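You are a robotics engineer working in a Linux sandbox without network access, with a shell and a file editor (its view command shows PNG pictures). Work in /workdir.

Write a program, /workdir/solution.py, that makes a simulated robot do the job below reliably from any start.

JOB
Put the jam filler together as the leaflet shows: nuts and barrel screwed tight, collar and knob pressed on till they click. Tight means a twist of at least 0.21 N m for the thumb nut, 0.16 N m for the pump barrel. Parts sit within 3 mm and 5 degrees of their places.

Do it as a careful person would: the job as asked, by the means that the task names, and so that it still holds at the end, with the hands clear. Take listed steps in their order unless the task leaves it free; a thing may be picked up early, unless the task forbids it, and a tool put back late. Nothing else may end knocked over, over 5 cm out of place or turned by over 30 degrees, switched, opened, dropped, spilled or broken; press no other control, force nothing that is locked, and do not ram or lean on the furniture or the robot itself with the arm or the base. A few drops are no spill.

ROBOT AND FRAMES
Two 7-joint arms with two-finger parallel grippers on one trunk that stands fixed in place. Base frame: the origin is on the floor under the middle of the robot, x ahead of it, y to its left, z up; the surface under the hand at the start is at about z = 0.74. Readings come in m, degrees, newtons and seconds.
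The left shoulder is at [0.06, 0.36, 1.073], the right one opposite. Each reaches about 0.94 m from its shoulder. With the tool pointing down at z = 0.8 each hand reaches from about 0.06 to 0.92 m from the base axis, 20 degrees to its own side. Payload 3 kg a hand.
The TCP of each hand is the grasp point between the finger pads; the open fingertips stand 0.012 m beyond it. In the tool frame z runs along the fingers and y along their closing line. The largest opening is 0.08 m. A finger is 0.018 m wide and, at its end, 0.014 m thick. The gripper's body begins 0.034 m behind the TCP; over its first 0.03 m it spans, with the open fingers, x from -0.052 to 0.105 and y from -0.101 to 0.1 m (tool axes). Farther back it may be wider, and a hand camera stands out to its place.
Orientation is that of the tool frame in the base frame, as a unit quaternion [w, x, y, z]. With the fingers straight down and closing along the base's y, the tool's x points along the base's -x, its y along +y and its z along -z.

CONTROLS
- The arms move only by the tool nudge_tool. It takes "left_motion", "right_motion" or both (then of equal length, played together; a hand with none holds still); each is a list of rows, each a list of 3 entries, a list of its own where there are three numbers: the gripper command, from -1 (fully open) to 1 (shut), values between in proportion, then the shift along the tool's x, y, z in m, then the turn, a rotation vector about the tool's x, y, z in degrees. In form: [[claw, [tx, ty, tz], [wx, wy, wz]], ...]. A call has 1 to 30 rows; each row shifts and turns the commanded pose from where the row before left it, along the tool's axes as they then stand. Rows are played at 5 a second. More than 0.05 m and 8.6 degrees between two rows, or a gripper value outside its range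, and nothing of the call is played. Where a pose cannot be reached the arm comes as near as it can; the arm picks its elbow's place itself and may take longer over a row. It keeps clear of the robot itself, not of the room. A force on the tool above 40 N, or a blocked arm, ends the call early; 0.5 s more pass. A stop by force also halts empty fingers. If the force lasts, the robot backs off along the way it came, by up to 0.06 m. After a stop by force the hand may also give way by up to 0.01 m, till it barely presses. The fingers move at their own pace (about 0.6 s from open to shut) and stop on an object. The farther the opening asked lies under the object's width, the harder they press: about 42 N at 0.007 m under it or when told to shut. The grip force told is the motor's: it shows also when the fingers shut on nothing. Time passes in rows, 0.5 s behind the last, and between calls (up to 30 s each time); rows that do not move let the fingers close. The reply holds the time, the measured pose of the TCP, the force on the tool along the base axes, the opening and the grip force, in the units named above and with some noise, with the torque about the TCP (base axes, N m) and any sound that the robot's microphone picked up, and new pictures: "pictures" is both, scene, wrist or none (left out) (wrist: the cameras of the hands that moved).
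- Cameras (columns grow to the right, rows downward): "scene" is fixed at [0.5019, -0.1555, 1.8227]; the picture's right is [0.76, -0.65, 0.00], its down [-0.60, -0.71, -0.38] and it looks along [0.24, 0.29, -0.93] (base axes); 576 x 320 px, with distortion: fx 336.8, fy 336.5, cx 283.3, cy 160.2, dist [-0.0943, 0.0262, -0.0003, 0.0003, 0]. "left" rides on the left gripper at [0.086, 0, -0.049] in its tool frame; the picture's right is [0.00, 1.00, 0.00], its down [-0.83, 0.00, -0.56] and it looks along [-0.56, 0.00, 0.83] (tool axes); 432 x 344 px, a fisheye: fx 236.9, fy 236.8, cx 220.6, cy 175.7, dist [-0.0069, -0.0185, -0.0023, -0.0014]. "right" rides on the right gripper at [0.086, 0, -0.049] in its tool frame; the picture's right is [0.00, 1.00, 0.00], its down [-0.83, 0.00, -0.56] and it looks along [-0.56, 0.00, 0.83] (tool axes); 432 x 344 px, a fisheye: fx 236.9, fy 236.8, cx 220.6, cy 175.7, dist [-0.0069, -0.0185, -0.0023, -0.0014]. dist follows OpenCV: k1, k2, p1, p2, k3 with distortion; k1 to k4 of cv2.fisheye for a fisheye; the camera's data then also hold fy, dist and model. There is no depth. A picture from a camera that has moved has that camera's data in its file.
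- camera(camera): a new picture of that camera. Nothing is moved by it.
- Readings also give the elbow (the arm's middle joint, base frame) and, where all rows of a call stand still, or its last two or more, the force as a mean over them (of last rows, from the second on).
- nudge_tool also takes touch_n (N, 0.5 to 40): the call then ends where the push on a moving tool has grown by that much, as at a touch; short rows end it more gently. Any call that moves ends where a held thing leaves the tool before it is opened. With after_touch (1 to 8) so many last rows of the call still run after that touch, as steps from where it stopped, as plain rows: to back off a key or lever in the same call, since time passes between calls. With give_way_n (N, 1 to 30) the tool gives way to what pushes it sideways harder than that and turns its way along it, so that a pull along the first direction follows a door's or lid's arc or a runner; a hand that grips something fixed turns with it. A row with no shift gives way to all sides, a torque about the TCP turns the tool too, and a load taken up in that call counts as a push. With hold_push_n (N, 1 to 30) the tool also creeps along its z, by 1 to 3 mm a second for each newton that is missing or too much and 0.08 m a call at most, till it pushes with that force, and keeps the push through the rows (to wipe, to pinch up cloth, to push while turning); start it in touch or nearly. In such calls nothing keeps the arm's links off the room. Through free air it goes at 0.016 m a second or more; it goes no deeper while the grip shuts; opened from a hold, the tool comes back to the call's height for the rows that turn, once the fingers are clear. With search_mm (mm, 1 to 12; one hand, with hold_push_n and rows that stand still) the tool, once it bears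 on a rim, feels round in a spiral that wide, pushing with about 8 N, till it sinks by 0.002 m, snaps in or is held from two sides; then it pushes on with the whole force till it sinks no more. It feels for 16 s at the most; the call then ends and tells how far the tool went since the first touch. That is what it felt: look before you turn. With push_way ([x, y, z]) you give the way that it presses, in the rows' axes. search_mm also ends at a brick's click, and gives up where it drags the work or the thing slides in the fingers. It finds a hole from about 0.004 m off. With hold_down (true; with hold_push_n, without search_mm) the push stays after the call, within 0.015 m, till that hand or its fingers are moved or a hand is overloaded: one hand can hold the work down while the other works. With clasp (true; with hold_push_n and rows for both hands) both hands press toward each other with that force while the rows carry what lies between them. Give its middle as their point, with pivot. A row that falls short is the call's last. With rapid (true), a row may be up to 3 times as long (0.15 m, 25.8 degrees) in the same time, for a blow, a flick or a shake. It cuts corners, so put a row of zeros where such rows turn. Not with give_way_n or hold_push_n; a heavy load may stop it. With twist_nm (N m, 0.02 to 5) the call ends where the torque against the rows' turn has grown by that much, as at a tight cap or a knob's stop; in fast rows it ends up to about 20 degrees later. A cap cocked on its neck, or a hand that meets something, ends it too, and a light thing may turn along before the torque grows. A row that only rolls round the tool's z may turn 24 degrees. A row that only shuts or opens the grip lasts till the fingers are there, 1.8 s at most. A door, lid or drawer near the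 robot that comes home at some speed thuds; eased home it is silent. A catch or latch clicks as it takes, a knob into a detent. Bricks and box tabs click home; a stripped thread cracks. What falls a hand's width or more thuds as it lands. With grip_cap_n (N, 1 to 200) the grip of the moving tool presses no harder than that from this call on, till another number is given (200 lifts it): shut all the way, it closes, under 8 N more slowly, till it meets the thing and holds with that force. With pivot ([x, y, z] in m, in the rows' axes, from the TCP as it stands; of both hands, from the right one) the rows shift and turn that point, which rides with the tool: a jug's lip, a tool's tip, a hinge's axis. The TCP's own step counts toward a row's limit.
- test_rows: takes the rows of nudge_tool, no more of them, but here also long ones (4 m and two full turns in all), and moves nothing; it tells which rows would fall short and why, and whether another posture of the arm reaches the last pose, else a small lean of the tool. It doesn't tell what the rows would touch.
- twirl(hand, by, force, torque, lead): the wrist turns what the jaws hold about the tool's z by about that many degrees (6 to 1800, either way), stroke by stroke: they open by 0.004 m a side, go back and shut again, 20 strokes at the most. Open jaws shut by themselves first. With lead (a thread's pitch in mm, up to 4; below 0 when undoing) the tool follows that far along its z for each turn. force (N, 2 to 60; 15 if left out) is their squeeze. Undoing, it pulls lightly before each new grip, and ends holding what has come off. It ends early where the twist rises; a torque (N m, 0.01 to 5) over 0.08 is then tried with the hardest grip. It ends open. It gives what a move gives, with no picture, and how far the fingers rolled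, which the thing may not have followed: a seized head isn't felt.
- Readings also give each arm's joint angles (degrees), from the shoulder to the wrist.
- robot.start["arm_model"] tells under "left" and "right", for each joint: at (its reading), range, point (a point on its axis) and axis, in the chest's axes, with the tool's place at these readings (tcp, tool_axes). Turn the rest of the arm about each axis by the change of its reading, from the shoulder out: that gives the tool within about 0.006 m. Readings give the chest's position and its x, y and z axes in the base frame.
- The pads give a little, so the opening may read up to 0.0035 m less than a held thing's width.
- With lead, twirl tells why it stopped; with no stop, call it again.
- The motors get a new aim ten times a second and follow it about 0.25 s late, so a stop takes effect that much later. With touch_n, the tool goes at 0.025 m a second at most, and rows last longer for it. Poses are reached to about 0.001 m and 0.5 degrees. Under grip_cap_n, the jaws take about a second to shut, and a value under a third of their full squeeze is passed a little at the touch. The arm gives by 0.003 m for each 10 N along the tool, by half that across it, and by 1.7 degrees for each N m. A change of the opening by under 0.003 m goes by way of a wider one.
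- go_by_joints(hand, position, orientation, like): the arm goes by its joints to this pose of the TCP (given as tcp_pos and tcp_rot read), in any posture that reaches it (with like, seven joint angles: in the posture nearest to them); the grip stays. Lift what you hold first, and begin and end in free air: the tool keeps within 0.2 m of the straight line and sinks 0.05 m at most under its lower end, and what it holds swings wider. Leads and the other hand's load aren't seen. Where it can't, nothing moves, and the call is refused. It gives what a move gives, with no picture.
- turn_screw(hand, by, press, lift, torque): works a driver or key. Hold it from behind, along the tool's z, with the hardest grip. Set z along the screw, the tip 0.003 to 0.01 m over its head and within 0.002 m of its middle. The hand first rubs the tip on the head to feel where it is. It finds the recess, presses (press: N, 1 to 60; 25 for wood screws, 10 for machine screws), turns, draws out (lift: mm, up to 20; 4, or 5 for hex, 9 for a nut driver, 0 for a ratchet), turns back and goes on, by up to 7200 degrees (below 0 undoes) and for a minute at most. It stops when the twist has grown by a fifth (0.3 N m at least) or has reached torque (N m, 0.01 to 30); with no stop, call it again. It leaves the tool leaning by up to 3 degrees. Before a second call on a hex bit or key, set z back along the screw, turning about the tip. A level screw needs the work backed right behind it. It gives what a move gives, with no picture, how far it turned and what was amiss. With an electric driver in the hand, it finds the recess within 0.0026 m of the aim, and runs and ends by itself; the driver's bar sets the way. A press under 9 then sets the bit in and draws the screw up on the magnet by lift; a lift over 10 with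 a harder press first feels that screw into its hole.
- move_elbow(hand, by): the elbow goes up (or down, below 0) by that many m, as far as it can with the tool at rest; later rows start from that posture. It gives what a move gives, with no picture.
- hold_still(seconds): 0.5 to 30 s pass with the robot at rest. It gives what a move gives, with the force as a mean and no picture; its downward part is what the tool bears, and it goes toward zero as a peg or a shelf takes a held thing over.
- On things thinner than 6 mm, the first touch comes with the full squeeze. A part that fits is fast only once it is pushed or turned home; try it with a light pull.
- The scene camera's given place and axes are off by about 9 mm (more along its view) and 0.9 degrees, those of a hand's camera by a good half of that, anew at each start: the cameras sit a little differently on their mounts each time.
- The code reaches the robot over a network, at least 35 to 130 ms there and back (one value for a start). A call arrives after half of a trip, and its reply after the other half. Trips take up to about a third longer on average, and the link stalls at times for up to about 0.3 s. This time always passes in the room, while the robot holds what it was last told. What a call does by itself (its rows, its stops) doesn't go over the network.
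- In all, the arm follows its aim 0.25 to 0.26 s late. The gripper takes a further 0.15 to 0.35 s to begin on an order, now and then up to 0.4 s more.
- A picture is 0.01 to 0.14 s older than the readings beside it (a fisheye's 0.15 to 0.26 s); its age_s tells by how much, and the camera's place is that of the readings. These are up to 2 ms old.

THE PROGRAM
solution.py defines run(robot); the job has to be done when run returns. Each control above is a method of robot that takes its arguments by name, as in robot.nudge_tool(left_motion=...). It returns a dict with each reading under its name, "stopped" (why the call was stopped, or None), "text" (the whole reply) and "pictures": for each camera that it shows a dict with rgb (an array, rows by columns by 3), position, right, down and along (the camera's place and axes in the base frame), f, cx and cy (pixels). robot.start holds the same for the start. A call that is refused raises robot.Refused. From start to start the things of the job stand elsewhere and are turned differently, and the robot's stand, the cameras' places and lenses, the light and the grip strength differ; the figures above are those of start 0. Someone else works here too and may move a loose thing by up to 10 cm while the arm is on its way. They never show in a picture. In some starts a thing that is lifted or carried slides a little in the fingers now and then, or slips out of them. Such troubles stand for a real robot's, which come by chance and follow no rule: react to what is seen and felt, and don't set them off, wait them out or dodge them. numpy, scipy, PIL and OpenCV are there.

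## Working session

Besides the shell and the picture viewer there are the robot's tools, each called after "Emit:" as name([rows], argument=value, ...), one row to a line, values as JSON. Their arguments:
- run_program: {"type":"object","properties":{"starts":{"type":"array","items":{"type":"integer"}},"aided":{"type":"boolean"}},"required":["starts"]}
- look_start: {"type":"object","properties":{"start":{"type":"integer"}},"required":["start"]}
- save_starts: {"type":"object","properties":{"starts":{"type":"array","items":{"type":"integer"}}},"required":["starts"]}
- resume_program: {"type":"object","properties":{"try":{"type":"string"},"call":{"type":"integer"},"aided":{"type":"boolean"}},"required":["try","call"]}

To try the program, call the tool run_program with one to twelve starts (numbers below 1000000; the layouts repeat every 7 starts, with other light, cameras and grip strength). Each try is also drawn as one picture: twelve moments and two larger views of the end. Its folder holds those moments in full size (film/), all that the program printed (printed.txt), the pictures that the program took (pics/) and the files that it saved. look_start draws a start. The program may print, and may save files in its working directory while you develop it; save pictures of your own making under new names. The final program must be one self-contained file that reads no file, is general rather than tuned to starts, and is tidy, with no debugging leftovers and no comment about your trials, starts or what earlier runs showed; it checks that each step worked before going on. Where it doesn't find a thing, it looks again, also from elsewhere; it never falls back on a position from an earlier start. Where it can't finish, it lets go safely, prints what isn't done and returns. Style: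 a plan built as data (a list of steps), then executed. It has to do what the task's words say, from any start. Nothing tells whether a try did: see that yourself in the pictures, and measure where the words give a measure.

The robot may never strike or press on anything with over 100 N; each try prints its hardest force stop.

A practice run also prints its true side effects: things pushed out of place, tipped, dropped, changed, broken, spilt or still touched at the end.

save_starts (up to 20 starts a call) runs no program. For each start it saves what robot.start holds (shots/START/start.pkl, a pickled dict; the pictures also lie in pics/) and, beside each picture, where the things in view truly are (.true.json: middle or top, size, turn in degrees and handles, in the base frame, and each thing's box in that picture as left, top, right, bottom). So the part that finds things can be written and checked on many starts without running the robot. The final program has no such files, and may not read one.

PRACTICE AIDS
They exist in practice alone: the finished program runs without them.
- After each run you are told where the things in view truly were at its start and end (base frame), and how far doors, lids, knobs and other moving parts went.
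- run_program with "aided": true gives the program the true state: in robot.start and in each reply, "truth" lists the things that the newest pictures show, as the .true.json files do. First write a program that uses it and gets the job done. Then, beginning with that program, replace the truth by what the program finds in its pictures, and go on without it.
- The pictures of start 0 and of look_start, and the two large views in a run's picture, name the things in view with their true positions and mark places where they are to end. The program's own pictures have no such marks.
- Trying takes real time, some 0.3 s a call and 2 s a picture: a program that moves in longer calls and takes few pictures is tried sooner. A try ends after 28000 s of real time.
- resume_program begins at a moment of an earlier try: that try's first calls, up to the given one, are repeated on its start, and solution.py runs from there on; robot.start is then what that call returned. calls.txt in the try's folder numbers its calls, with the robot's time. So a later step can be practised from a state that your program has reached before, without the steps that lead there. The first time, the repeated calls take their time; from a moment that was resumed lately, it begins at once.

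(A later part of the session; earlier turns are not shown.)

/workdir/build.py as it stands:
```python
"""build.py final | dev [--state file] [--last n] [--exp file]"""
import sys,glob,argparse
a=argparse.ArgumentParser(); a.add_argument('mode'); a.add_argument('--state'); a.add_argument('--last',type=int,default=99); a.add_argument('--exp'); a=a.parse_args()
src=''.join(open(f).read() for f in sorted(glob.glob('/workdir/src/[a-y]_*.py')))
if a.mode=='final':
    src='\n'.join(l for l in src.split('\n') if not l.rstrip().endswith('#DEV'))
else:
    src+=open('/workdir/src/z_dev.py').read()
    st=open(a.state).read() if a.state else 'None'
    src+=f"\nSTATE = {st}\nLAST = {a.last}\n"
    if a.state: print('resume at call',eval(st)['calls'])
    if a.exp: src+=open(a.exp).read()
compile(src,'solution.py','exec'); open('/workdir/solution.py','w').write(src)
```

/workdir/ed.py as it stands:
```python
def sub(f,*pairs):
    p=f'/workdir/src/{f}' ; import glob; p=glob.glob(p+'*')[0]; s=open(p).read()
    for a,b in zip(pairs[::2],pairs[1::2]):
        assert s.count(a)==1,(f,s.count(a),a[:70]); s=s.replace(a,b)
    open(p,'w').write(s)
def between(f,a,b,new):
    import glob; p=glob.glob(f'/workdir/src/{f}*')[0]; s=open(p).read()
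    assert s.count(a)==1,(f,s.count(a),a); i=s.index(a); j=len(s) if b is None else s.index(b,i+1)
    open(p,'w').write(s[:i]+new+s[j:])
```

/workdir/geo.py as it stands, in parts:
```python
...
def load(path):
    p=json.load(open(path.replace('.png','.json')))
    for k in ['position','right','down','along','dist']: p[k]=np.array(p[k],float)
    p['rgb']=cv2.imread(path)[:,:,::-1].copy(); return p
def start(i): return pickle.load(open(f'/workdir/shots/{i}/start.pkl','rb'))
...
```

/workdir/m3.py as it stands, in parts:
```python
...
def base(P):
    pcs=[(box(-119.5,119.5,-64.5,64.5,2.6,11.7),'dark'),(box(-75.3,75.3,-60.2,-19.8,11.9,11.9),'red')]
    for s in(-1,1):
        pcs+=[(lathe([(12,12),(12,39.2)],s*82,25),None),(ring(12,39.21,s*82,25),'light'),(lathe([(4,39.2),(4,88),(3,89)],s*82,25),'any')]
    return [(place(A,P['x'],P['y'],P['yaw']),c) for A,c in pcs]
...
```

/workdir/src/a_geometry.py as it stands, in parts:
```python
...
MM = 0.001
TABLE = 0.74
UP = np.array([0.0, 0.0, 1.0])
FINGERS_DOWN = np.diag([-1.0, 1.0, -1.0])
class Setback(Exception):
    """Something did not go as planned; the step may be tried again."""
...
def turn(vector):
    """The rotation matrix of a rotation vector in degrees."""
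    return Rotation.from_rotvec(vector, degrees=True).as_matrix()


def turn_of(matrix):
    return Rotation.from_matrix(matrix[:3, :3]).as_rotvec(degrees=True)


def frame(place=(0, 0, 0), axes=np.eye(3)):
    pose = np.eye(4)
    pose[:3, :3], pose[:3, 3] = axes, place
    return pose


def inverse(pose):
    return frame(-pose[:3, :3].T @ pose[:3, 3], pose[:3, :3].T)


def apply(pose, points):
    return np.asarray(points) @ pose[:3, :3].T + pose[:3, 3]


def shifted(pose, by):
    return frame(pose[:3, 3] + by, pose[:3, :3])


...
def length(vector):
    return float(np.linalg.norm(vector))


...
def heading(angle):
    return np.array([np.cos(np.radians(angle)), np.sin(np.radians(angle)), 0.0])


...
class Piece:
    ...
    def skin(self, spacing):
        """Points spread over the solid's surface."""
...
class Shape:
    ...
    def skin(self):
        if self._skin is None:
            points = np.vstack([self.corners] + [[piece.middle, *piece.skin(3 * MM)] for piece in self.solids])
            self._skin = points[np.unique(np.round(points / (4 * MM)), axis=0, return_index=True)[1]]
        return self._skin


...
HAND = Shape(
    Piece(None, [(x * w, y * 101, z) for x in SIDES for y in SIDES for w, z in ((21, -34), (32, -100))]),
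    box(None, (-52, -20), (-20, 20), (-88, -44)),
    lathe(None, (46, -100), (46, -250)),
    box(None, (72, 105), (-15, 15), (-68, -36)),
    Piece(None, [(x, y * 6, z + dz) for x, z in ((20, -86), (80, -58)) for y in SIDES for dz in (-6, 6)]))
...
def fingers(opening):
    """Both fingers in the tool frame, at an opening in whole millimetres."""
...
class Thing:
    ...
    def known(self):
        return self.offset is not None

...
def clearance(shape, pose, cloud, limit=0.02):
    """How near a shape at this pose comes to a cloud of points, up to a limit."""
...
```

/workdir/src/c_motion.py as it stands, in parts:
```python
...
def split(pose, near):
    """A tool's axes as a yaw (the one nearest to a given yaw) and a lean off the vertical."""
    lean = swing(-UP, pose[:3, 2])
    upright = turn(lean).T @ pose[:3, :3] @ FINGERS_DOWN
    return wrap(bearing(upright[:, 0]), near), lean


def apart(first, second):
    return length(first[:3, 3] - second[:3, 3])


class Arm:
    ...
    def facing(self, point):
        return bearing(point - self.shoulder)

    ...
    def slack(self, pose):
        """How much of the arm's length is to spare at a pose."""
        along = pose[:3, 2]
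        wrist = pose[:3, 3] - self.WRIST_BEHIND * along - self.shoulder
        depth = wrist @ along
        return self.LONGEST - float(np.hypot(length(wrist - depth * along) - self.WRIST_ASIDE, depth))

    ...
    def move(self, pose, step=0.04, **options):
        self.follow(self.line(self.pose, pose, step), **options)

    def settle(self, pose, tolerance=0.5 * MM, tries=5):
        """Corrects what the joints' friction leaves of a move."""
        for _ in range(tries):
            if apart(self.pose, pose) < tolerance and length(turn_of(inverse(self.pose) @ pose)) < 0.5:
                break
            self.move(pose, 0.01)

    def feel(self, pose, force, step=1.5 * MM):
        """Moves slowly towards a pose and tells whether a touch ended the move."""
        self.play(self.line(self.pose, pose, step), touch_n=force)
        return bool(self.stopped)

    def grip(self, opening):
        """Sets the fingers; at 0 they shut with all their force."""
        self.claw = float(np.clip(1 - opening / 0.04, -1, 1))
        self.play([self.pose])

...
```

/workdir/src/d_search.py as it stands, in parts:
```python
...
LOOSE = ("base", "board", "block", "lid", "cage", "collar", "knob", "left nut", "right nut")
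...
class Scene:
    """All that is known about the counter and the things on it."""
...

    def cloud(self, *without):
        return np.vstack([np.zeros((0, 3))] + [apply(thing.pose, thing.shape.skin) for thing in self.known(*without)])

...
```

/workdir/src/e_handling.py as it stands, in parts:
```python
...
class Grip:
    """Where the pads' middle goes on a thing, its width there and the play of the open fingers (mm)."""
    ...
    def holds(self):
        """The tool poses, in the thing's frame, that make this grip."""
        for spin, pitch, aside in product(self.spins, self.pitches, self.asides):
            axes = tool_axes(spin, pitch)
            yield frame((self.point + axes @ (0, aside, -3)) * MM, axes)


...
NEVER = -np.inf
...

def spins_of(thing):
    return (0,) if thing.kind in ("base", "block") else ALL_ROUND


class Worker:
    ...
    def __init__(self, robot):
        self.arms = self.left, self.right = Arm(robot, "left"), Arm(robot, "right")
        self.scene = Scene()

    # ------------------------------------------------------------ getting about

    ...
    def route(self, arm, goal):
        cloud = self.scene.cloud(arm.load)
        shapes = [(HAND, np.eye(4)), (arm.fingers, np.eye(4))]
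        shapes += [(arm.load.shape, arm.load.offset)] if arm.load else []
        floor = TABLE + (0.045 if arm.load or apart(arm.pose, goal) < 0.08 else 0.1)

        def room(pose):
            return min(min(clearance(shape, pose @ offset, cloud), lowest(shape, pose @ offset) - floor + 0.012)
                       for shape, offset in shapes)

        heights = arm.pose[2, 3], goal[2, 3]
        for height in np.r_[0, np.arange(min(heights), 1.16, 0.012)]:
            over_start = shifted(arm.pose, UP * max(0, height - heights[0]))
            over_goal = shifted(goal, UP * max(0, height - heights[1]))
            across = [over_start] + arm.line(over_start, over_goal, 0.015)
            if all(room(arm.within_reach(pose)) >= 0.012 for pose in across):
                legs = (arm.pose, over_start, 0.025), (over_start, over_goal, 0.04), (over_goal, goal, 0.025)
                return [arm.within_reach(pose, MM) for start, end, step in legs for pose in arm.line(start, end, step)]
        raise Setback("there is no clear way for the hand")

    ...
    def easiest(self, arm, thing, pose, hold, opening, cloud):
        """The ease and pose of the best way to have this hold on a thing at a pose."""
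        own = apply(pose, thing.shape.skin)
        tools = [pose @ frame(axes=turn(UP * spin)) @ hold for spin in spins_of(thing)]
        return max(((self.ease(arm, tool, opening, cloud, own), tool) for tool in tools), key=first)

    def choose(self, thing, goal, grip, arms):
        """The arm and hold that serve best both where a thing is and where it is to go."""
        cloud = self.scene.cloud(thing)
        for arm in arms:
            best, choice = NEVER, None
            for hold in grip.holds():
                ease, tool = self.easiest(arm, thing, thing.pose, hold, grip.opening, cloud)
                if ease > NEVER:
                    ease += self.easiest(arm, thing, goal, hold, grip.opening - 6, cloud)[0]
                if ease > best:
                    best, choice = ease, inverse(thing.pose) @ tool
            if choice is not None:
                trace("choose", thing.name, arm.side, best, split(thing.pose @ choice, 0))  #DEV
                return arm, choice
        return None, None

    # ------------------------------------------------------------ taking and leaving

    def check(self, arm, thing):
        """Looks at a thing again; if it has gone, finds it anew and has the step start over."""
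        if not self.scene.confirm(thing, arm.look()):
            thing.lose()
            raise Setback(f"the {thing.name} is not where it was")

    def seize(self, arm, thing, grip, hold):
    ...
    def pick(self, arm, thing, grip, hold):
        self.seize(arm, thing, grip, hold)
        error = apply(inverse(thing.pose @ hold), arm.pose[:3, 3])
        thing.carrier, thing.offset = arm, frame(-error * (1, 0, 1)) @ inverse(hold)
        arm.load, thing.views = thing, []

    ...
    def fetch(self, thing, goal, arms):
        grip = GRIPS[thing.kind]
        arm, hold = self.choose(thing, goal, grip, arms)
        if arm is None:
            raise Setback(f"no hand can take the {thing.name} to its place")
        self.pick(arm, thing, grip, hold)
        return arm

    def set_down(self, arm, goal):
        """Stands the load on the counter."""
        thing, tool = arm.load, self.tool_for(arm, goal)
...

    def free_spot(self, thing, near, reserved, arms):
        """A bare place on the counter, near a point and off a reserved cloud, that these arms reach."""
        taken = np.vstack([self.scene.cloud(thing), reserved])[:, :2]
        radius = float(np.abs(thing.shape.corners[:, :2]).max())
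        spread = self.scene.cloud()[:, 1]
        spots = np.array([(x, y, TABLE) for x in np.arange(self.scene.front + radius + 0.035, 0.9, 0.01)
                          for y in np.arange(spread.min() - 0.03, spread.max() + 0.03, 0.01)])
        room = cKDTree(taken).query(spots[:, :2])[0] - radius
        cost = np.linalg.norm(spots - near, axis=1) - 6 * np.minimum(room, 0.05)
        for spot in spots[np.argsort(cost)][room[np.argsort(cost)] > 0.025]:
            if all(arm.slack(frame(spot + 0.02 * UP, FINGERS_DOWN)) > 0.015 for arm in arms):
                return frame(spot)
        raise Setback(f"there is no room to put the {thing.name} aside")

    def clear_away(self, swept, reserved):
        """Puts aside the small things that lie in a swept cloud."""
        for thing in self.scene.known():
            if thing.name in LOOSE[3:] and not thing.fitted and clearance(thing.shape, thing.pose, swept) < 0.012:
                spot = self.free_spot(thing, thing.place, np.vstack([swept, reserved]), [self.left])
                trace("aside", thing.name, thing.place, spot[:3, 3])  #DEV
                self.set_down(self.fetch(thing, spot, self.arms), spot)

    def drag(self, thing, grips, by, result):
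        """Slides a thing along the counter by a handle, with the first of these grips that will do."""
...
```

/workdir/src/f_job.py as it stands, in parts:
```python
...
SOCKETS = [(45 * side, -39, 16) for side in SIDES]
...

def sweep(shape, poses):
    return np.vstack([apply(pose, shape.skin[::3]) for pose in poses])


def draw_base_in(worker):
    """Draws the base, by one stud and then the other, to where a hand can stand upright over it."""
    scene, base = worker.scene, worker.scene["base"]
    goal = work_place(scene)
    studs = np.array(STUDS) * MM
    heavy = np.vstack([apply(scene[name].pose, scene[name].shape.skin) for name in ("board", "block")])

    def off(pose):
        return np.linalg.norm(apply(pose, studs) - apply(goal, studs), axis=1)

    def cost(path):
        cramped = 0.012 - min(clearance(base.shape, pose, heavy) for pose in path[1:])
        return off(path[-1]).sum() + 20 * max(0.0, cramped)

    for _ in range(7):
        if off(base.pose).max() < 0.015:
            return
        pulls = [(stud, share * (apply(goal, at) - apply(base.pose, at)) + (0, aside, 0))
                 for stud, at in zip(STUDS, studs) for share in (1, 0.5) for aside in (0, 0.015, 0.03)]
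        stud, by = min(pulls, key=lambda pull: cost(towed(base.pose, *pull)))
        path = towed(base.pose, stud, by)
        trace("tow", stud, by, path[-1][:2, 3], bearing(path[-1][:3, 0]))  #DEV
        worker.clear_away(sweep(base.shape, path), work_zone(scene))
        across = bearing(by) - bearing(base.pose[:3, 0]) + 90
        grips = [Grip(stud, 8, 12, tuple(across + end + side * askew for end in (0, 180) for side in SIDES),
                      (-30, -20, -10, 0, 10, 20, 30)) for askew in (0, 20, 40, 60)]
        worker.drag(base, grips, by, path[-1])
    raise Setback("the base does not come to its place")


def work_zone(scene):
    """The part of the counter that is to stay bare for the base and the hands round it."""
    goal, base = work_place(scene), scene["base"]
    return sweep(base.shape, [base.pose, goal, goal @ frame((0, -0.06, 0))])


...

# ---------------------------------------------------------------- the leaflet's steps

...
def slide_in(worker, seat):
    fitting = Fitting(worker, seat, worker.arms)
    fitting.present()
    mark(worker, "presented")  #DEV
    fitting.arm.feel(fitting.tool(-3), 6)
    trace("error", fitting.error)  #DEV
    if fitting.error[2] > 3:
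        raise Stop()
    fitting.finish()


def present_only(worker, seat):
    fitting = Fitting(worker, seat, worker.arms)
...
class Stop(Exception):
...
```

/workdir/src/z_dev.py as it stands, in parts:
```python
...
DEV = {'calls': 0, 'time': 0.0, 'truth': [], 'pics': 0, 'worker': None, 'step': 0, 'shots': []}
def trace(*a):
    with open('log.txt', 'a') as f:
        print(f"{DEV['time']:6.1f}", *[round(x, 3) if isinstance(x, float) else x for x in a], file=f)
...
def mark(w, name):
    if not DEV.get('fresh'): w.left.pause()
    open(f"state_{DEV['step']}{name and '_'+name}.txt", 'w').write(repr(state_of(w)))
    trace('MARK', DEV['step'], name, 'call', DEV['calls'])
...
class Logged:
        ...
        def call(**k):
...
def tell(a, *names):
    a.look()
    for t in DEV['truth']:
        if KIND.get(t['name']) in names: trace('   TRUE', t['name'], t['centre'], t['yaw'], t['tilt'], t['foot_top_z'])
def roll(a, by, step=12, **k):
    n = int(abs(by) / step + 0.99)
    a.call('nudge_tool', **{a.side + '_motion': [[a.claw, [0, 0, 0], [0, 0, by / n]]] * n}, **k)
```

```bash
cd /workdir; cat off.py o3.py; ls runs runs/014* runs/014*/*
```

```text
"""offline helpers: load program parts and old pictures"""
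import glob, pickle, json, sys, time
import numpy as np, cv2
np.set_printoptions(suppress=True,precision=4,linewidth=200)
def log(*a,**k): pass
def trace(*a,**k): pass
for f in ['a_geometry','b_vision','c_motion','d_search','e_handling','f_job']:
    try: src=open(f'/workdir/src/{f}.py').read()
    except FileNotFoundError: continue
    exec(compile(src,f'/workdir/src/{f}.py','exec'))
from geo import save, grid, pk
class FakeArm:
    def __init__(s,mount=None): s.mount=np.eye(4) if mount is None else mount
def qpose(r,h):
    q=r[h+'_tcp_rot']; return frame(r[h+'_tcp_pos'],Rotation.from_quat([q[1],q[2],q[3],q[0]]).as_matrix())
def oldpic(run,n,arm,h='left'):
    d=pk(glob.glob(f'/workdir/runs/{run}_*/{n}.pkl')[0]); r=d['last']
    p=Picture(d['pic'],arm,[(hand_shapes(r[h+'_grip_width'])[0],qpose(r,h))]); p.raw=d['pic']['rgb']; return p
def overlay(pic,items,size=480,pad=15,others=(),whole=False):
    U=[]
    for shape,pose in items:
        for t,X,px,n in outline(shape,pose,pic,others,2): U.append(px)
    U=np.vstack(U) if U else np.array([[0,0],[432,344.]]); lo,hi=U.min(0),U.max(0)
    if whole: lo,hi=np.array([15,0]),np.array([417,344])
    m=(lo+hi)/2; half=(hi-lo).max()/2+pad; k=size/2/half
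    M=np.array([[-k,0,size/2+k*m[0]],[0,-k,size/2+k*m[1]]]); im=cv2.warpAffine(pic.raw,M,(size,size),flags=cv2.INTER_CUBIC)
    for q in U@M[:,:2].T+M[:,2]: cv2.circle(im,tuple((q*16).astype(int)),10,(0,255,255),-1,cv2.LINE_AA,4)
    return im
def flat(x,y,yaw,z=0.74): return frame([x,y,z],turn(UP*yaw))
def show(p): return f"{(p[:3,3]*1e3).round(2)} yaw {bearing(p[:3,0]):.2f} lean {swing(UP,p[:3,2])[:2].round(2)}"
def truths(s):
    T={}
    for f in sorted(glob.glob(f'/workdir/shots/{s%7}/pics/*.true.json')+glob.glob(f'/workdir/shots/{s%7+7}/pics/*.true.json')):
        for t in json.load(open(f))['things']: T[(t['name'],tuple(t['centre']))]=t
    return list(T.values())
KIND={'filler base':'base','pump block':'block','jam nozzle':'nozzle','valve cage':'cage','valve ball':'ball','jam hopper':'hopper','hopper lid':'lid','piston':'piston','thumb nut':'nut','pump barrel':'barrel','barrel collar':'collar','pump knob':'knob','draining board':'board'}
def terr(thing,T):
    c=[t for t in T if KIND.get(t['name'])==thing.kind]
    if not c or not thing.known: return None
    t=min(c,key=lambda t:length(t['centre']-thing.middle)); return (thing.middle-t['centre'])*1e3,t
class FakeRobot:
    def __init__(s,i): s.start=pk(f'/workdir/shots/{i}/start.pkl')
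def rundir(run,start=None): return sorted(glob.glob(f"/workdir/runs/{int(run):03d}_start{'*' if start is None else start}"))[0]
def shot(d,n):
    """picture n of a try, with the worker as it was then"""
    s=pk(f'{d}/p{n}.pkl'); W=Worker(FakeRobot(0)); st=s['state']
    by={**W.scene.things,'left':W.left,'right':W.right,None:None}
    for k,(c,o,f) in st['things'].items():
        t=W.scene[k]; t.carrier,t.offset,t.fitted=by[c],None if o is None else np.array(o),f
    for a in W.arms:
        m,a.claw,l=st['arms'][a.side]; a.mount,a.load=np.array(m),by[l]
    W.scene.front=st['front']
    arm=by[s['side']]; arm.pose,arm.opening=s['pose'],s['opening']
    data={**s['data'],'rgb':cv2.imdecode(s['data']['rgb'],1)}
    p=Picture(data,arm,[(arm.fingers,arm.pose),(PALM,arm.pose)]); p.raw=data['rgb']; p.truth=s['truth']; p.W=W
    return p
def sheet(d,ns,name='a',cols=4,lines=True,k=1.0):
    ims=[]
    for n in ns:
        p=shot(d,n); sc=p.W.scene; im=cv2.resize(np.ascontiguousarray(p.raw[::-1,::-1]),None,fx=k,fy=k,interpolation=cv2.INTER_CUBIC)
        if lines:
            for t in sc.known():
                for _,X,px,_n in outline(t.shape,t.pose,p,sc.screens(t),4):
                    for q in (np.array([431,343])-px+.5)*k-.5: cv2.circle(im,tuple((q*16).astype(int)),8,(0,255,255),-1,cv2.LINE_AA,4)
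        cv2.putText(im,str(n),(4,16),0,0.6,(255,255,0),2); ims.append(im)
    save(name,grid(ims,cols))
from off import *
import off
def world(s):
    R=FakeRobot(s); W=Worker(R); sc=W.scene; T=truths(s); sc.front=0.543
    g=lambda k:[t for t in T if KIND.get(t['name'])==k]
    for n in LOOSE:
        k=sc[n].kind; t=(g(k) or [{'centre':[.7,.6],'yaw':0}])[-1 if n=='right nut' else 0]; p=flat(*t['centre'][:2],t['yaw'])
        if k=='block': p=p@frame((0,0.009,0))
        sc[n].pose=p
    for n,h in RACK.items(): sc[n].pose=sc['board'].pose@h
    return W
SEATS=[('block','base',frame((0,.025,.0392))),('left nut','block',frame((-.082,0,.032))),('right nut','block',frame((.082,0,.032))),
 ('left nozzle','block',frame((-.045,-.0245,.0158),FORWARDS)),('right nozzle','block',frame((.045,-.0245,.0158),FORWARDS)),
 ('barrel','block',frame((.036,0,.016))),('piston','barrel',frame((0,0,.003))),('collar','barrel',frame((0,0,.068))),('knob','piston',frame((0,0,.1))),
 ('cage','block',frame((-.036,0,.018))),('ball','cage',frame((0,0,.040))),('hopper','block',frame((-.036,0,.032))),('lid','hopper',frame((0,0,.092)))]
if __name__=='__main__':
  last={}
  def tr(tag,*a):
    if tag=='choose': last['s']=f"{a[1][0]}{a[2]:.0f}/y{a[3][0]:.0f}t{length(a[3][1]):.0f}"
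  off.trace=tr
  x,y,yaw=map(float,sys.argv[1:4])
  for s in range(7):
    W=world(s); sc=W.scene; out=[]; t0=time.time()
    sc['base'].pose=flat(x,y,yaw); out.append('gap%.0f'%(1e3*clearance(sc['base'].shape,sc['base'].pose,apply(sc['board'].pose,sc['board'].shape.skin),0.1)))
    for n in ('collar','left nut','right nut'): sc[n].pose=flat(0.6,0.55+0.07*len(n)%0.2,0)
    for n,on,off_ in SEATS:
        th=sc[n]; goal=sc[on].pose@off_
        if n=='barrel':
            last['s']='NO'; W.choose(sc['hopper'],flat(.63,-.3,0),GRIPS['hopper'],[W.right]); out.append('hop:'+last['s']); sc['hopper'].pose=flat(.63,-.3,0)
        if n in RACK or n in('cage','knob','collar','lid'):
            last['s']='NO'; W.choose(th,goal,GRIPS[th.kind],[W.right,W.left] if n in RACK else W.arms); out.append(n[-6:]+':'+last['s'])
        th.pose=goal
    print(s,round(time.time()-t0),' '.join(out),flush=True)
runs/014_start1/calls.txt
runs/014_start1/film.png
runs/014_start1/log.txt
runs/014_start1/p0.pkl
runs/014_start1/p1.pkl
runs/014_start1/p10.pkl
runs/014_start1/p11.pkl
runs/014_start1/p12.pkl
runs/014_start1/p13.pkl
runs/014_start1/p14.pkl
runs/014_start1/p15.pkl
runs/014_start1/p16.pkl
runs/014_start1/p17.pkl
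runs/014_start1/p18.pkl
runs/014_start1/p19.pkl
runs/014_start1/p2.pkl
runs/014_start1/p20.pkl
runs/014_start1/p21.pkl
runs/014_start1/p3.pkl
runs/014_start1/p4.pkl
runs/014_start1/p5.pkl
runs/014_start1/p6.pkl
runs/014_start1/p7.pkl
runs/014_start1/p8.pkl
runs/014_start1/p9.pkl
runs/014_start1/printed.txt
runs/014_start1/solution.py
runs/014_start1/state_0.txt
runs/014_start1/state_1.txt
runs/014_start1/state_2.txt
runs/014_start1/state_3.txt
runs/014_start1/state_4.txt
runs/014_start5/calls.txt
runs/014_start5/film.png
runs/014_start5/log.txt
runs/014_start5/p0.pkl
runs/014_start5/p1.pkl
runs/014_start5/p10.pkl
runs/014_start5/p11.pkl
runs/014_start5/p12.pkl
runs/014_start5/p13.pkl
runs/014_start5/p14.pkl
runs/014_start5/p15.pkl
runs/014_start5/p16.pkl
runs/014_start5/p17.pkl
runs/014_start5/p18.pkl
runs/014_start5/p19.pkl
runs/014_start5/p2.pkl
runs/014_start5/p20.pkl
runs/014_start5/p21.pkl
runs/014_start5/p22.pkl
runs/014_start5/p23.pkl
runs/014_start5/p24.pkl
runs/014_start5/p25.pkl
runs/014_start5/p26.pkl
runs/014_start5/p27.pkl
runs/014_start5/p28.pkl
runs/014_start5/p29.pkl
runs/014_start5/p3.pkl
runs/014_start5/p30.pkl
runs/014_start5/p31.pkl
runs/014_start5/p32.pkl
runs/014_start5/p33.pkl
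runs/014_start5/p34.pkl
runs/014_start5/p35.pkl
runs/014_start5/p36.pkl
runs/014_start5/p37.pkl
runs/014_start5/p38.pkl
runs/014_start5/p39.pkl
runs/014_start5/p4.pkl
runs/014_start5/p40.pkl
runs/014_start5/p41.pkl
runs/014_start5/p42.pkl
runs/014_start5/p5.pkl
runs/014_start5/p6.pkl
runs/014_start5/p7.pkl
runs/014_start5/p8.pkl
runs/014_start5/p9.pkl
runs/014_start5/printed.txt
runs/014_start5/solution.py
runs/014_start5/state_0.txt
runs/014_start5/state_1.txt
runs/014_start5/state_2.txt
runs/014_start5/state_3.txt
runs/014_start5/state_4.txt
runs/014_start5/state_4_presented.txt
runs/014_start5/state_5.txt
runs/014_start5/state_5_presented.txt

runs:
002_start1
003_start6
004_start1
005_start1
006_start0
007_start1
007_start4
008_start5
009_start5
010_start1
010_start5
011_start1
012_start5
013_start1
013_start5
014_start1
014_start5
015_start5

runs/014_start1:
calls.txt
film
film.png
log.txt
p0.pkl
p1.pkl
p10.pkl
p11.pkl
p12.pkl
p13.pkl
p14.pkl
p15.pkl
p16.pkl
p17.pkl
p18.pkl
p19.pkl
p2.pkl
p20.pkl
p21.pkl
p3.pkl
p4.pkl
p5.pkl
p6.pkl
p7.pkl
p8.pkl
p9.pkl
pics
printed.txt
solution.py
state_0.txt
state_1.txt
state_2.txt
state_3.txt
state_4.txt

runs/014_start1/film:
00_0s.png
01_11s.png
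02_22s.png
03_64s.png
04_75s.png
05_87s.png
06_97s.png
07_109s.png
08_128s.png
09_157s.png
10_176s.png
11_190s.png

runs/014_start1/pics:
000_left.json
000_left.png
000_right.json
000_right.png
000_scene.json
000_scene.png
006_left.json
006_left.png
010_left.json
010_left.png
013_left.json
013_left.png
017_left.json
017_left.png
021_left.json
021_left.png
025_left.json
025_left.png
028_left.json
028_left.png
032_left.json
032_left.png
038_left.json
038_left.png
041_left.json
041_left.png
052_left.json
052_left.png
056_left.json
056_left.png
060_left.json
060_left.png
073_left.json
073_left.png
079_right.json
079_right.png
082_right.json
082_right.png
086_right.json
086_right.png
089_right.json
089_right.png
093_right.json
093_right.png
100_left.json
100_left.png
105_left.json
105_left.png
115_left.json
115_left.png

runs/014_start5:
calls.txt
film
film.png
log.txt
p0.pkl
p1.pkl
p10.pkl
p11.pkl
p12.pkl
p13.pkl
p14.pkl
p15.pkl
p16.pkl
p17.pkl
p18.pkl
p19.pkl
p2.pkl
p20.pkl
p21.pkl
p22.pkl
p23.pkl
p24.pkl
p25.pkl
p26.pkl
p27.pkl
p28.pkl
p29.pkl
p3.pkl
p30.pkl
p31.pkl
p32.pkl
p33.pkl
p34.pkl
p35.pkl
p36.pkl
p37.pkl
p38.pkl
p39.pkl
p4.pkl
p40.pkl
p41.pkl
p42.pkl
p5.pkl
p6.pkl
p7.pkl
p8.pkl
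p9.pkl
pics
printed.txt
solution.py
state_0.txt
state_1.txt
state_2.txt
state_3.txt
state_4.txt
state_4_presented.txt
state_5.txt
state_5_presented.txt

runs/014_start5/film:
00_0s.png
01_21s.png
02_66s.png
03_88s.png
04_104s.png
05_128s.png
06_152s.png
07_180s.png
08_220s.png
09_261s.png
10_309s.png
11_349s.png

runs/014_start5/pics:
000_left.json
000_left.png
000_right.json
000_right.png
000_scene.json
000_scene.png
006_left.json
006_left.png
009_left.json
009_left.png
013_left.json
013_left.png
016_left.json
016_left.png
020_left.json
020_left.png
024_left.json
024_left.png
027_left.json
027_left.png
031_left.json
031_left.png
037_left.json
037_left.png
042_left.json
042_left.png
049_left.json
049_left.png
057_left.json
057_left.png
061_left.json
061_left.png
072_left.json
072_left.png
076_left.json
076_left.png
080_left.json
080_left.png
087_left.json
087_left.png
094_left.json
094_left.png
098_left.json
098_left.png
106_left.json
106_left.png
109_left.json
109_left.png
113_left.json
113_left.png
121_left.json
121_left.png
127_right.json
127_right.png
130_right.json
130_right.png
133_right.json
133_right.png
137_right.json
137_right.png
140_right.json
140_right.png
147_left.json
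147_left.png
151_left.json
151_left.png
157_left.json
157_left.png
164_left.json
164_left.png
168_left.json
168_left.png
176_left.json
176_left.png
182_left.json
182_left.png
186_left.json
186_left.png
196_left.json
196_left.png
201_left.json
201_left.png
205_left.json
205_left.png
211_left.json
211_left.png
222_left.json
222_left.png
226_left.json
226_left.png
231_left.json
231_left.png
```

View /workdir/runs/014_start5/film.png

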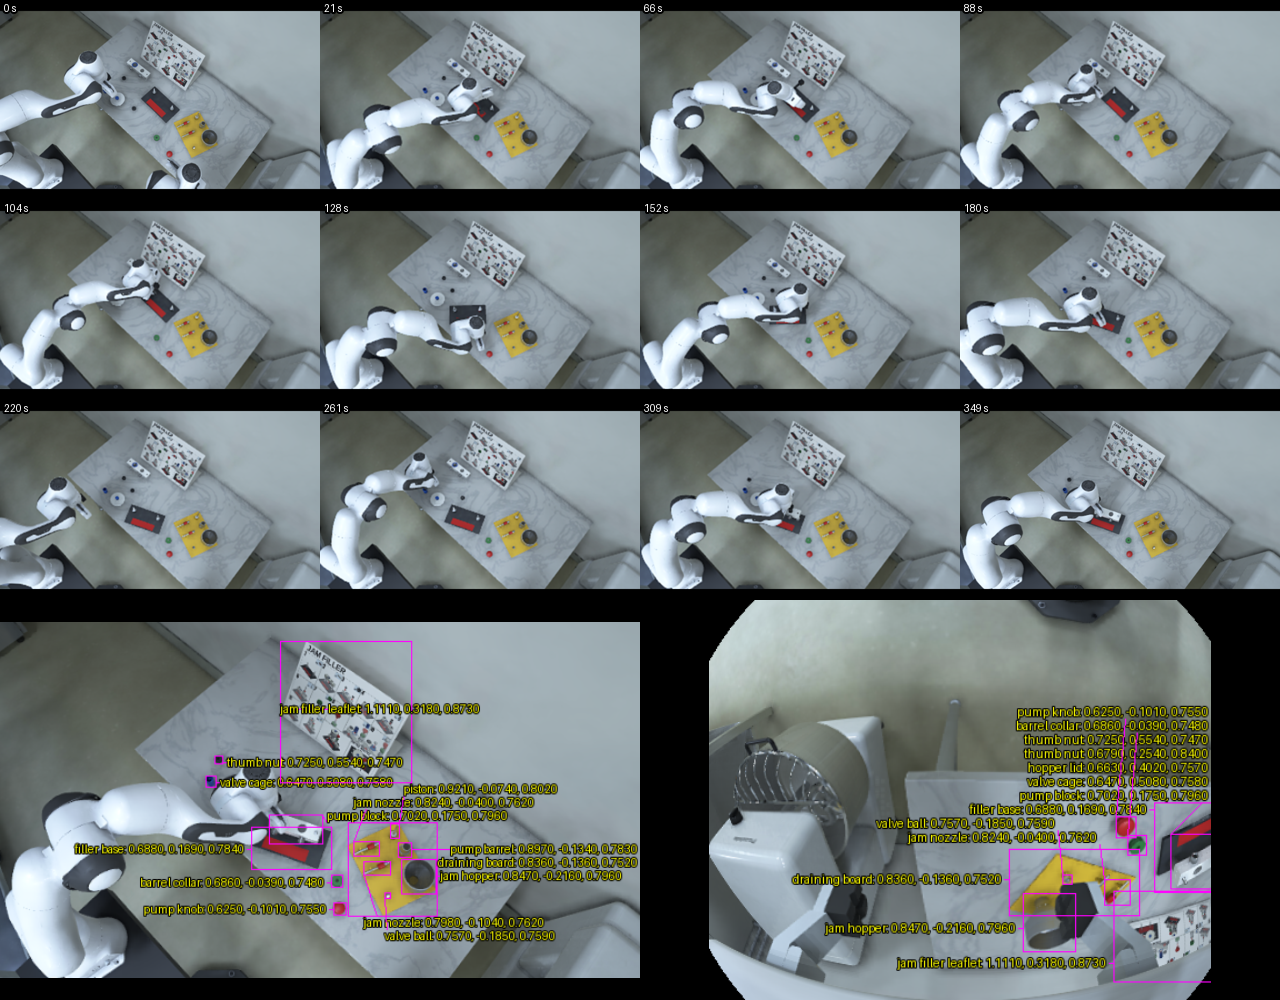

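```bash
cd /workdir && ./lg 14 5 | cut -c1-170 | head -120; cat ed.py; python3 -c "
import pickle;s=pickle.load(open('shots/0/start.pkl','rb'));print(s.keys())"
```

```text
 0.0 ===== 0 find the parts
 35.1 calibrated left 0.955 [ -3.2065 1.525 -11.9453] [-0.6579 0.0932 -0.3626]
 35.1 front 0.554
 35.1 ===== 1 draw the base within reach
 66.1 tow (-82, 25, 66) [-0.1818 0.0098 0. ] [0.7227 0.1816] -42.736
 66.1 aside left nut [0.6905 0.2724 0.74 ] [0.773 0.3724 0.74 ]
 66.1 choose left nut left 47.973 (-8.76524291359604, array([ 0., -0., 0.]))
 77.5 confirm left nut q 1.00 pic 8 [690.1 272.8 740. ] yaw 22.0 d [-0.4 0.4 0. ] err [-0.9 0.8 0.3] tyaw -70.0 ttilt 0
 82.4 confirm left nut q 0.98 pic 9 [689.7 272.8 740. ] yaw 23.1 d [-0.4 -0. 0. ] err [-1.3 0.8 0.4] tyaw -70.0 ttilt 0
 88.9 held left nut q 1.00 pic 10 [771.5 372.1 752.5] yaw 29.7 lean [ 0.1 -1.1] d [0.3 0.3 0.1] err [-0.6 0.1 -0.2] tyaw -63.0 ttilt 0
 91.7 #41 l 10 {'touch_n': 2} [774.6 373.5 755. ] y0.2 t0.1 F -1.0 0.5 -0.2 M 0.03 0.01 0.0 w 27.0 38.8 TOUCH10
 94.5 choose base left 44.071 (-73.09784515251759, array([-19.1361, -5.8148, 0. ]))
 99.5 confirm base q 0.96 pic 11 [831.8 165.4 740. ] yaw -93.1 d [-0.1 0.2 0. ] err [-0.2 0.4 1.8] tyaw -93.0 ttilt 0
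 103.7 confirm base q 0.83 pic 12 [831.8 165.6 740. ] yaw -93.0 d [0.1 0.2 0. ] err [-0.2 0.6 1.8] tyaw -93.0 ttilt 0
 121.4 tow (82, 25, 66) [-0.0611 -0.0336 0. ] [0.6777 0.1648] -64.524
 121.4 aside collar [0.6479 0.0279 0.74 ] [ 0.6874 -0.0376 0.74 ]
 121.4 choose collar left 49.963 (-29.577605255206038, array([ 0., -0., 0.]))
 128.7 confirm collar q 0.95 pic 14 [647. 27.9 740. ] yaw 16.5 d [-0.9 0.1 0. ] err [-1. 0.9 -0. ] tyaw -77.0 ttilt 0
 133.5 confirm collar q 0.92 pic 15 [647.3 27.9 740. ] yaw 15.7 d [ 0.3 -0. 0. ] err [-0.7 0.9 -0. ] tyaw -77.0 ttilt 0
 140.0 held collar q 0.93 pic 16 [688. -37.8 753.2] yaw 14.7 lean [0.1 0.6] d [ 0.4 -0. -0.2] err [ 0.1 0.2 -0.8] tyaw -80.0 ttilt 0
 142.8 #72 l 10 {'touch_n': 2} [686.7 -39.3 755.7] y-29.8 t0.5 F 0.8 0.5 -0.4 M 0.0 -0.04 -0.02 w 35.5 39.1 TOUCH10
 145.2 choose base left 48.733 (-61.211751954552795, array([ 0., -0., 0.]))
 149.1 confirm base q 0.98 pic 17 [721.7 176.8 740. ] yaw -45.9 d [0.2 0.2 0. ] err [-0.3 0.8 1.8] tyaw -46.0 ttilt 0
 153.2 confirm base q 0.95 pic 18 [721.6 176.8 740. ] yaw -45.8 d [-0.2 -0. 0. ] err [-0.4 0.8 1.8] tyaw -46.0 ttilt 0
 164.1 tow (-82, 25, 66) [0.0205 0.0104 0. ] [0.688 0.1703] -67.297
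 164.1 choose base left 48.417 (-63.00386536758593, array([ 0., -0., 0.]))
 167.9 confirm base q 0.96 pic 20 [676.8 161.3 740. ] yaw -61.1 d [-0.1 -0.1 0. ] err [-0.2 0.3 1.8] tyaw -61.0 ttilt 0
 172.1 confirm base q 0.94 pic 21 [676.8 161.7 740. ] yaw -61.1 d [-0. 0.4 0. ] err [-0.2 0.7 1.8] tyaw -61.0 ttilt 0
 181.2 ===== 2 calibrate the right camera
 208.2 calibrated right 0.955 [ 1.5169 0.4309 -5.3016] [-0.0469 0.2541 -0.3468]
 208.2 ===== 3 draw the block within reach
 211.6 aside left nut [0.7752 0.3738 0.74 ] [0.783 0.2824 0.74 ]
 211.6 choose left nut left 47.851 (0.0, array([ 0., -0., 0.]))
 226.2 confirm left nut q 0.96 pic 28 [774.7 373.6 740. ] yaw 0.6 d [-0.5 -0.2 0. ] err [-1.3 0.6 0.3] tyaw -63.0 ttilt 0
 231.1 confirm left nut q 0.91 pic 29 [775.1 373.3 740. ] yaw 1.6 d [ 0.4 -0.2 0. ] err [-0.9 0.3 0.3] tyaw -63.0 ttilt 0
 236.8 held left nut q 1.00 pic 30 [783.8 282. 752.1] yaw -14.8 lean [-0.6 -1.3] d [ 1. -0.1 0.3] err [-0.3 0.1 0.5] tyaw -80.0 ttilt 0
 239.5 #133 l 9 {'touch_n': 2} [783.6 282.6 754.9] y-14.8 t0.2 F -0.2 -0.3 -0.3 M 0.0 -0.01 0.01 w 26.9 39.1 TOUCH9
 242.5 aside right nut [0.8039 0.4849 0.74 ] [0.723 0.5524 0.74 ]
 242.5 choose right nut left 47.725 (11.667689457335854, array([ 0., -0., 0.]))
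 248.8 confirm right nut q 0.96 pic 31 [803.2 485.1 740. ] yaw 12.2 d [-0.7 0.2 0. ] err [-0.8 0.1 0.3] tyaw -97.0 ttilt 0
 253.6 confirm right nut q 0.95 pic 32 [803. 485. 740.] yaw 13.0 d [-0.2 -0.1 0. ] err [-1. -0. 0.3] tyaw -97.0 ttilt 0
 261.0 held right nut q 1.00 pic 33 [722.7 550.3 751.4] yaw 0.2 lean [ 0.2 -1.6] d [0.4 0. 0.2] err [-0.5 0.3 -0.2] tyaw -110.0 ttilt 0
 264.0 #150 l 9 {'touch_n': 2} [724.4 553.7 754.2] y-0.3 t0.1 F 0.2 -1.0 0.4 M 0.01 0.02 -0.05 w 26.8 38.5 TOUCH9
 266.5 choose block left 42.942 (0.6997028026334249, array([ 0.1221, -9.9993, 0. ]))
 270.6 confirm block q 0.91 pic 34 [924.4 459. 740. ] yaw -89.1 d [-1.3 0.4 0. ] err [-0.6 0.8 -0.1] tyaw -89.0 ttilt 0
 274.8 confirm block q 0.85 pic 35 [925.2 458.7 740. ] yaw -89.0 d [ 0.9 -0.2 0. ] err [ 0.2 0.6 -0.1] tyaw -89.0 ttilt 0
 288.1 ===== 4 block onto the studs
 292.3 choose block left 41.994 (-89.47016448738387, array([ 0., -0., 0.]))
 297.6 confirm block q 0.94 pic 37 [837.6 448. 740. ] yaw -89.5 d [ 0.2 -0.1 0. ] err [-0.4 -0.1 -0.1] tyaw -89.0 ttilt 0
 302.8 confirm block q 0.83 pic 38 [837.9 448.4 740. ] yaw -89.6 d [0.3 0.4 0. ] err [-0.1 0.3 -0.1] tyaw -89.0 ttilt 0
 310.0 held block q 0.91 pic 39 [709.7 180.4 842.3] yaw -67.3 lean [-0.5 0.2] d [ 0.1 0. -0.4] err [-0.5 0.1 0.2] tyaw -67.0 ttilt 1
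 310.0 confirm base q 0.99 pic 39 [687.3 169. 740. ] yaw -67.2 d [-0.1 0. 0. ] err [-0.7 0. 1.8] tyaw -67.0 ttilt 0
 321.1 #185 l 8 {'touch_n': 6} [710.1 178.8 802.5] y-66.8 t0.1 F 1.1 -0.6 -3.1 M 0.03 -0.02 -0.01 w 47.7 39.0 TOUCH8
 321.1 error [-0.254 -0.1016 0.8408]
 323.9 ===== 5 left thumb nut
 324.9 choose left nut left 46.354 (-120.00000000000001, array([ 0., -0., 0.]))
 330.6 confirm left nut q 0.99 pic 40 [784.7 283.1 740. ] yaw 0.5 d [0.2 0.5 0. ] err [-0.3 0.1 0.3] tyaw -80.0 ttilt 0
 335.5 confirm left nut q 0.98 pic 41 [784.9 282.6 740. ] yaw 1.1 d [ 0.2 -0.4 0. ] err [-0.1 -0.4 0.3] tyaw -80.0 ttilt 0
 344.0 held left nut q 0.95 pic 42 [678.4 254.2 841.5] yaw 112.5 lean [ 0.3 -0.5] d [-0.1 0.3 -0.2] err [-0.7 0.2 -0.1] tyaw 47.0 ttilt 1
 344.0 confirm block q 0.91 pic 42 [710.4 178.7 779.2] yaw -67.2 d [ 0.1 -0. 0. ] err [ 0.1 0.2 -0.9] tyaw -67.0 ttilt 0
def sub(f,*pairs):
    p=f'/workdir/src/{f}' ; import glob; p=glob.glob(p+'*')[0]; s=open(p).read()
    for a,b in zip(pairs[::2],pairs[1::2]):
        assert s.count(a)==1,(f,s.count(a),a[:70]); s=s.replace(a,b)
    open(p,'w').write(s)
def between(f,a,b,new):
    import glob; p=glob.glob(f'/workdir/src/{f}*')[0]; s=open(p).read()
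    assert s.count(a)==1,(f,s.count(a),a); i=s.index(a); j=len(s) if b is None else s.index(b,i+1)
    open(p,'w').write(s[:i]+new+s[j:])
dict_keys(['stopped', 'text', 'time', 'left_tcp_pos', 'left_tcp_rot', 'left_force', 'left_moment', 'left_grip_width', 'left_grasp_force', 'left_joint angles', 'left_elbow', 'right_tcp_pos', 'right_tcp_rot', 'right_force', 'right_moment', 'right_grip_width', 'right_grasp_force', 'right_joint angles', 'right_elbow', 'chest position', 'chest axes', 'pictures', 'arm_model'])
```

```bash
cd /workdir && python3 - <<'EOF'
from ed import *
sub('c_','''        for _ in range(tries):
            if apart(self.pose, pose) < tolerance and length(turn_of(inverse(self.pose) @ pose)) < 0.5:
                break
            self.move(pose, 0.01)
''','''        for attempt in range(tries):
            error = inverse(self.pose) @ pose
            shift, lean = error[:3, 3], turn_of(error)
            if length(shift) < tolerance and length(lean) < 0.7:
                break
            share = 0.7 if attempt else 1.0
            self.move(self.pose @ frame(share * shift, turn(share * lean * min(1, length(lean)))), 0.01)
''')
between('e_','    def choose(','    # ------------------------------------------------------------ taking and leaving','''    def choose(self, thing, goal, grip, arms, ignored=()):
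        """The arm and hold that serve best both where a thing is and where it is to go."""
        cloud = self.scene.cloud(thing, *ignored)
        for arm in arms:
            best, choice = NEVER, None
            for hold in grip.holds():
                ease, tool = self.easiest(arm, thing, thing.pose, hold, grip.opening, cloud)
                if ease > NEVER:
                    ease += self.easiest(arm, thing, goal, hold, grip.opening - 6, cloud)[0]
                if ease > best:
                    best, choice = ease, inverse(thing.pose) @ tool
            if choice is not None:
                trace("choose", thing.name, arm.side, best, split(thing.pose @ choice, 0))  #DEV
                return arm, choice
        return None, None

''')
sub('e_','''        arm, hold = self.choose(thing, goal, grip, arms)
        if arm is None:
            raise Setback(f"no hand can take the {thing.name} to its place")
        self.pick(''','''        arm, hold = self.choose(thing, goal, grip, arms)
        if arm is None:
            arm, hold = self.choose(thing, goal, grip, arms, self.scene.small())
            if arm is None:
                raise Setback(f"no hand can take the {thing.name} to its place")
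            shapes = HAND, fingers(grip.opening)
            self.clear_away(np.vstack([sweep(shape, [thing.pose @ hold]) for shape in shapes]), thing, 0.005)
        self.pick(''',
'''    def free_spot(self, thing, near, reserved, arms):''','''    def free_spot(self, thing, near, swept, arms):''',
'''near a point and off a reserved cloud''','''near a point and off a swept cloud''',
'''self.scene.cloud(thing), reserved])''','''self.scene.cloud(thing), self.reserved, swept])''',
'''    def clear_away(self, swept, reserved):''','''    def clear_away(self, swept, spared=None, margin=0.012):''',
'''        for thing in self.scene.known():
            if thing.name in LOOSE[3:] and not thing.fitted and clearance(thing.shape, thing.pose, swept) < 0.012:
                spot = self.free_spot(thing, thing.place, np.vstack([swept, reserved]), [self.left])''',
'''        for thing in self.scene.small():
            if thing is not spared and clearance(thing.shape, thing.pose, swept) < margin:
                spot = self.free_spot(thing, thing.place, swept, [self.left])''',
'''        self.scene = Scene()
''','''        self.scene = Scene()
        self.reserved = np.zeros((0, 3))
''',
'''def spins_of(''','''def sweep(shape, poses):
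    return np.vstack([apply(pose, shape.skin[::3]) for pose in poses])


def spins_of(''',
'''floor = TABLE + (0.045 if arm.load or apart(arm.pose, goal) < 0.08 else 0.1)''','''floor = TABLE + (0.02 if arm.load else 0.045 if apart(arm.pose, goal) < 0.08 else 0.1)''')
sub('d_','''    def cloud(self, *without):''','''    def small(self):
        """The small things that stand loose on the counter."""
        return [thing for thing in self.known() if thing.name in LOOSE[3:] and thing.carrier is None]

    def cloud(self, *without):''')
sub('f_','''def sweep(shape, poses):
    return np.vstack([apply(pose, shape.skin[::3]) for pose in poses])


''','',
'''        worker.clear_away(sweep(base.shape, path), work_zone(scene))''','''        worker.clear_away(sweep(base.shape, path))''',
'''        return off(path[-1]).sum() + 20 * max(0.0, cramped)''','''        in_way = [thing for thing in scene.small() if thing not in doomed
                  and clearance(thing.shape, thing.pose, sweep(base.shape, path[::3])) < 0.012]
        return off(path[-1]).sum() + 20 * max(0.0, cramped) + 0.05 * len(in_way)''',
'''    def off(pose):''','''    worker.reserved = np.vstack([sweep(base.shape, [base.pose, goal, goal @ frame((0, -0.06, 0))]),
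                                 sweep(scene["block"].shape, block_way(worker))])
    doomed = [thing for thing in scene.small() if clearance(thing.shape, thing.pose, sweep(base.shape, [goal])) < 0.012]

    def off(pose):''')
between('f_','def work_zone(','# ---------------------------------------------------------------- the leaflet','''def block_way(worker):
    """The poses that the block passes on its way to where the left hand can lift it upright."""
    block, arm = worker.scene["block"], worker.left
    short = 0.012 - arm.slack(frame(block.place + 0.02 * UP, FINGERS_DOWN))
    by = -heading(arm.facing(block.place)) * (short + 5 * MM if short > 4 * MM else 0)
    return [shifted(block.pose, by * share) for share in np.linspace(0, 1, 8)]


def draw_block_in(worker):
    """Draws the block within reach by one of its sockets."""
    block, arm = worker.scene["block"], worker.left
    for _ in range(3):
        path = block_way(worker)
        by = path[-1][:3, 3] - block.place
        if length(by) < MM:
            return
        socket = min(SOCKETS, key=lambda at: length(apply(block.pose, np.array(at) * MM) - arm.shoulder))
        worker.clear_away(sweep(block.shape, path), margin=0.008)
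        worker.drag(block, [Grip(socket, 19.6, 8, (90,), (0, 10, 20, 30))], by, path[-1])
    raise Setback("the block does not come within reach")


''')
sub('f_','''    mark(worker, "presented")  #DEV
    raise Stop()
''','''    mark(worker, "presented")  #DEV
    f, a = fitting, fitting.arm
    a.feel(f.tool(-2), 3, 1 * MM); trace('err', f.error); tell(a, 'nut')
    roll(a, 90, hold_push_n=4); trace('err', f.error); tell(a, 'nut')
    roll(a, 90, hold_push_n=4); trace('err', f.error); tell(a, 'nut')
    a.call('twirl', hand='left', by=360, force=15, torque=0.25, lead=1.5); tell(a, 'nut')
    a.call('twirl', hand='left', by=720, force=15, torque=0.25, lead=1.5); tell(a, 'nut')
    raise Stop()
''')
EOF
python3 build.py dev
```

```text
(no output)
```

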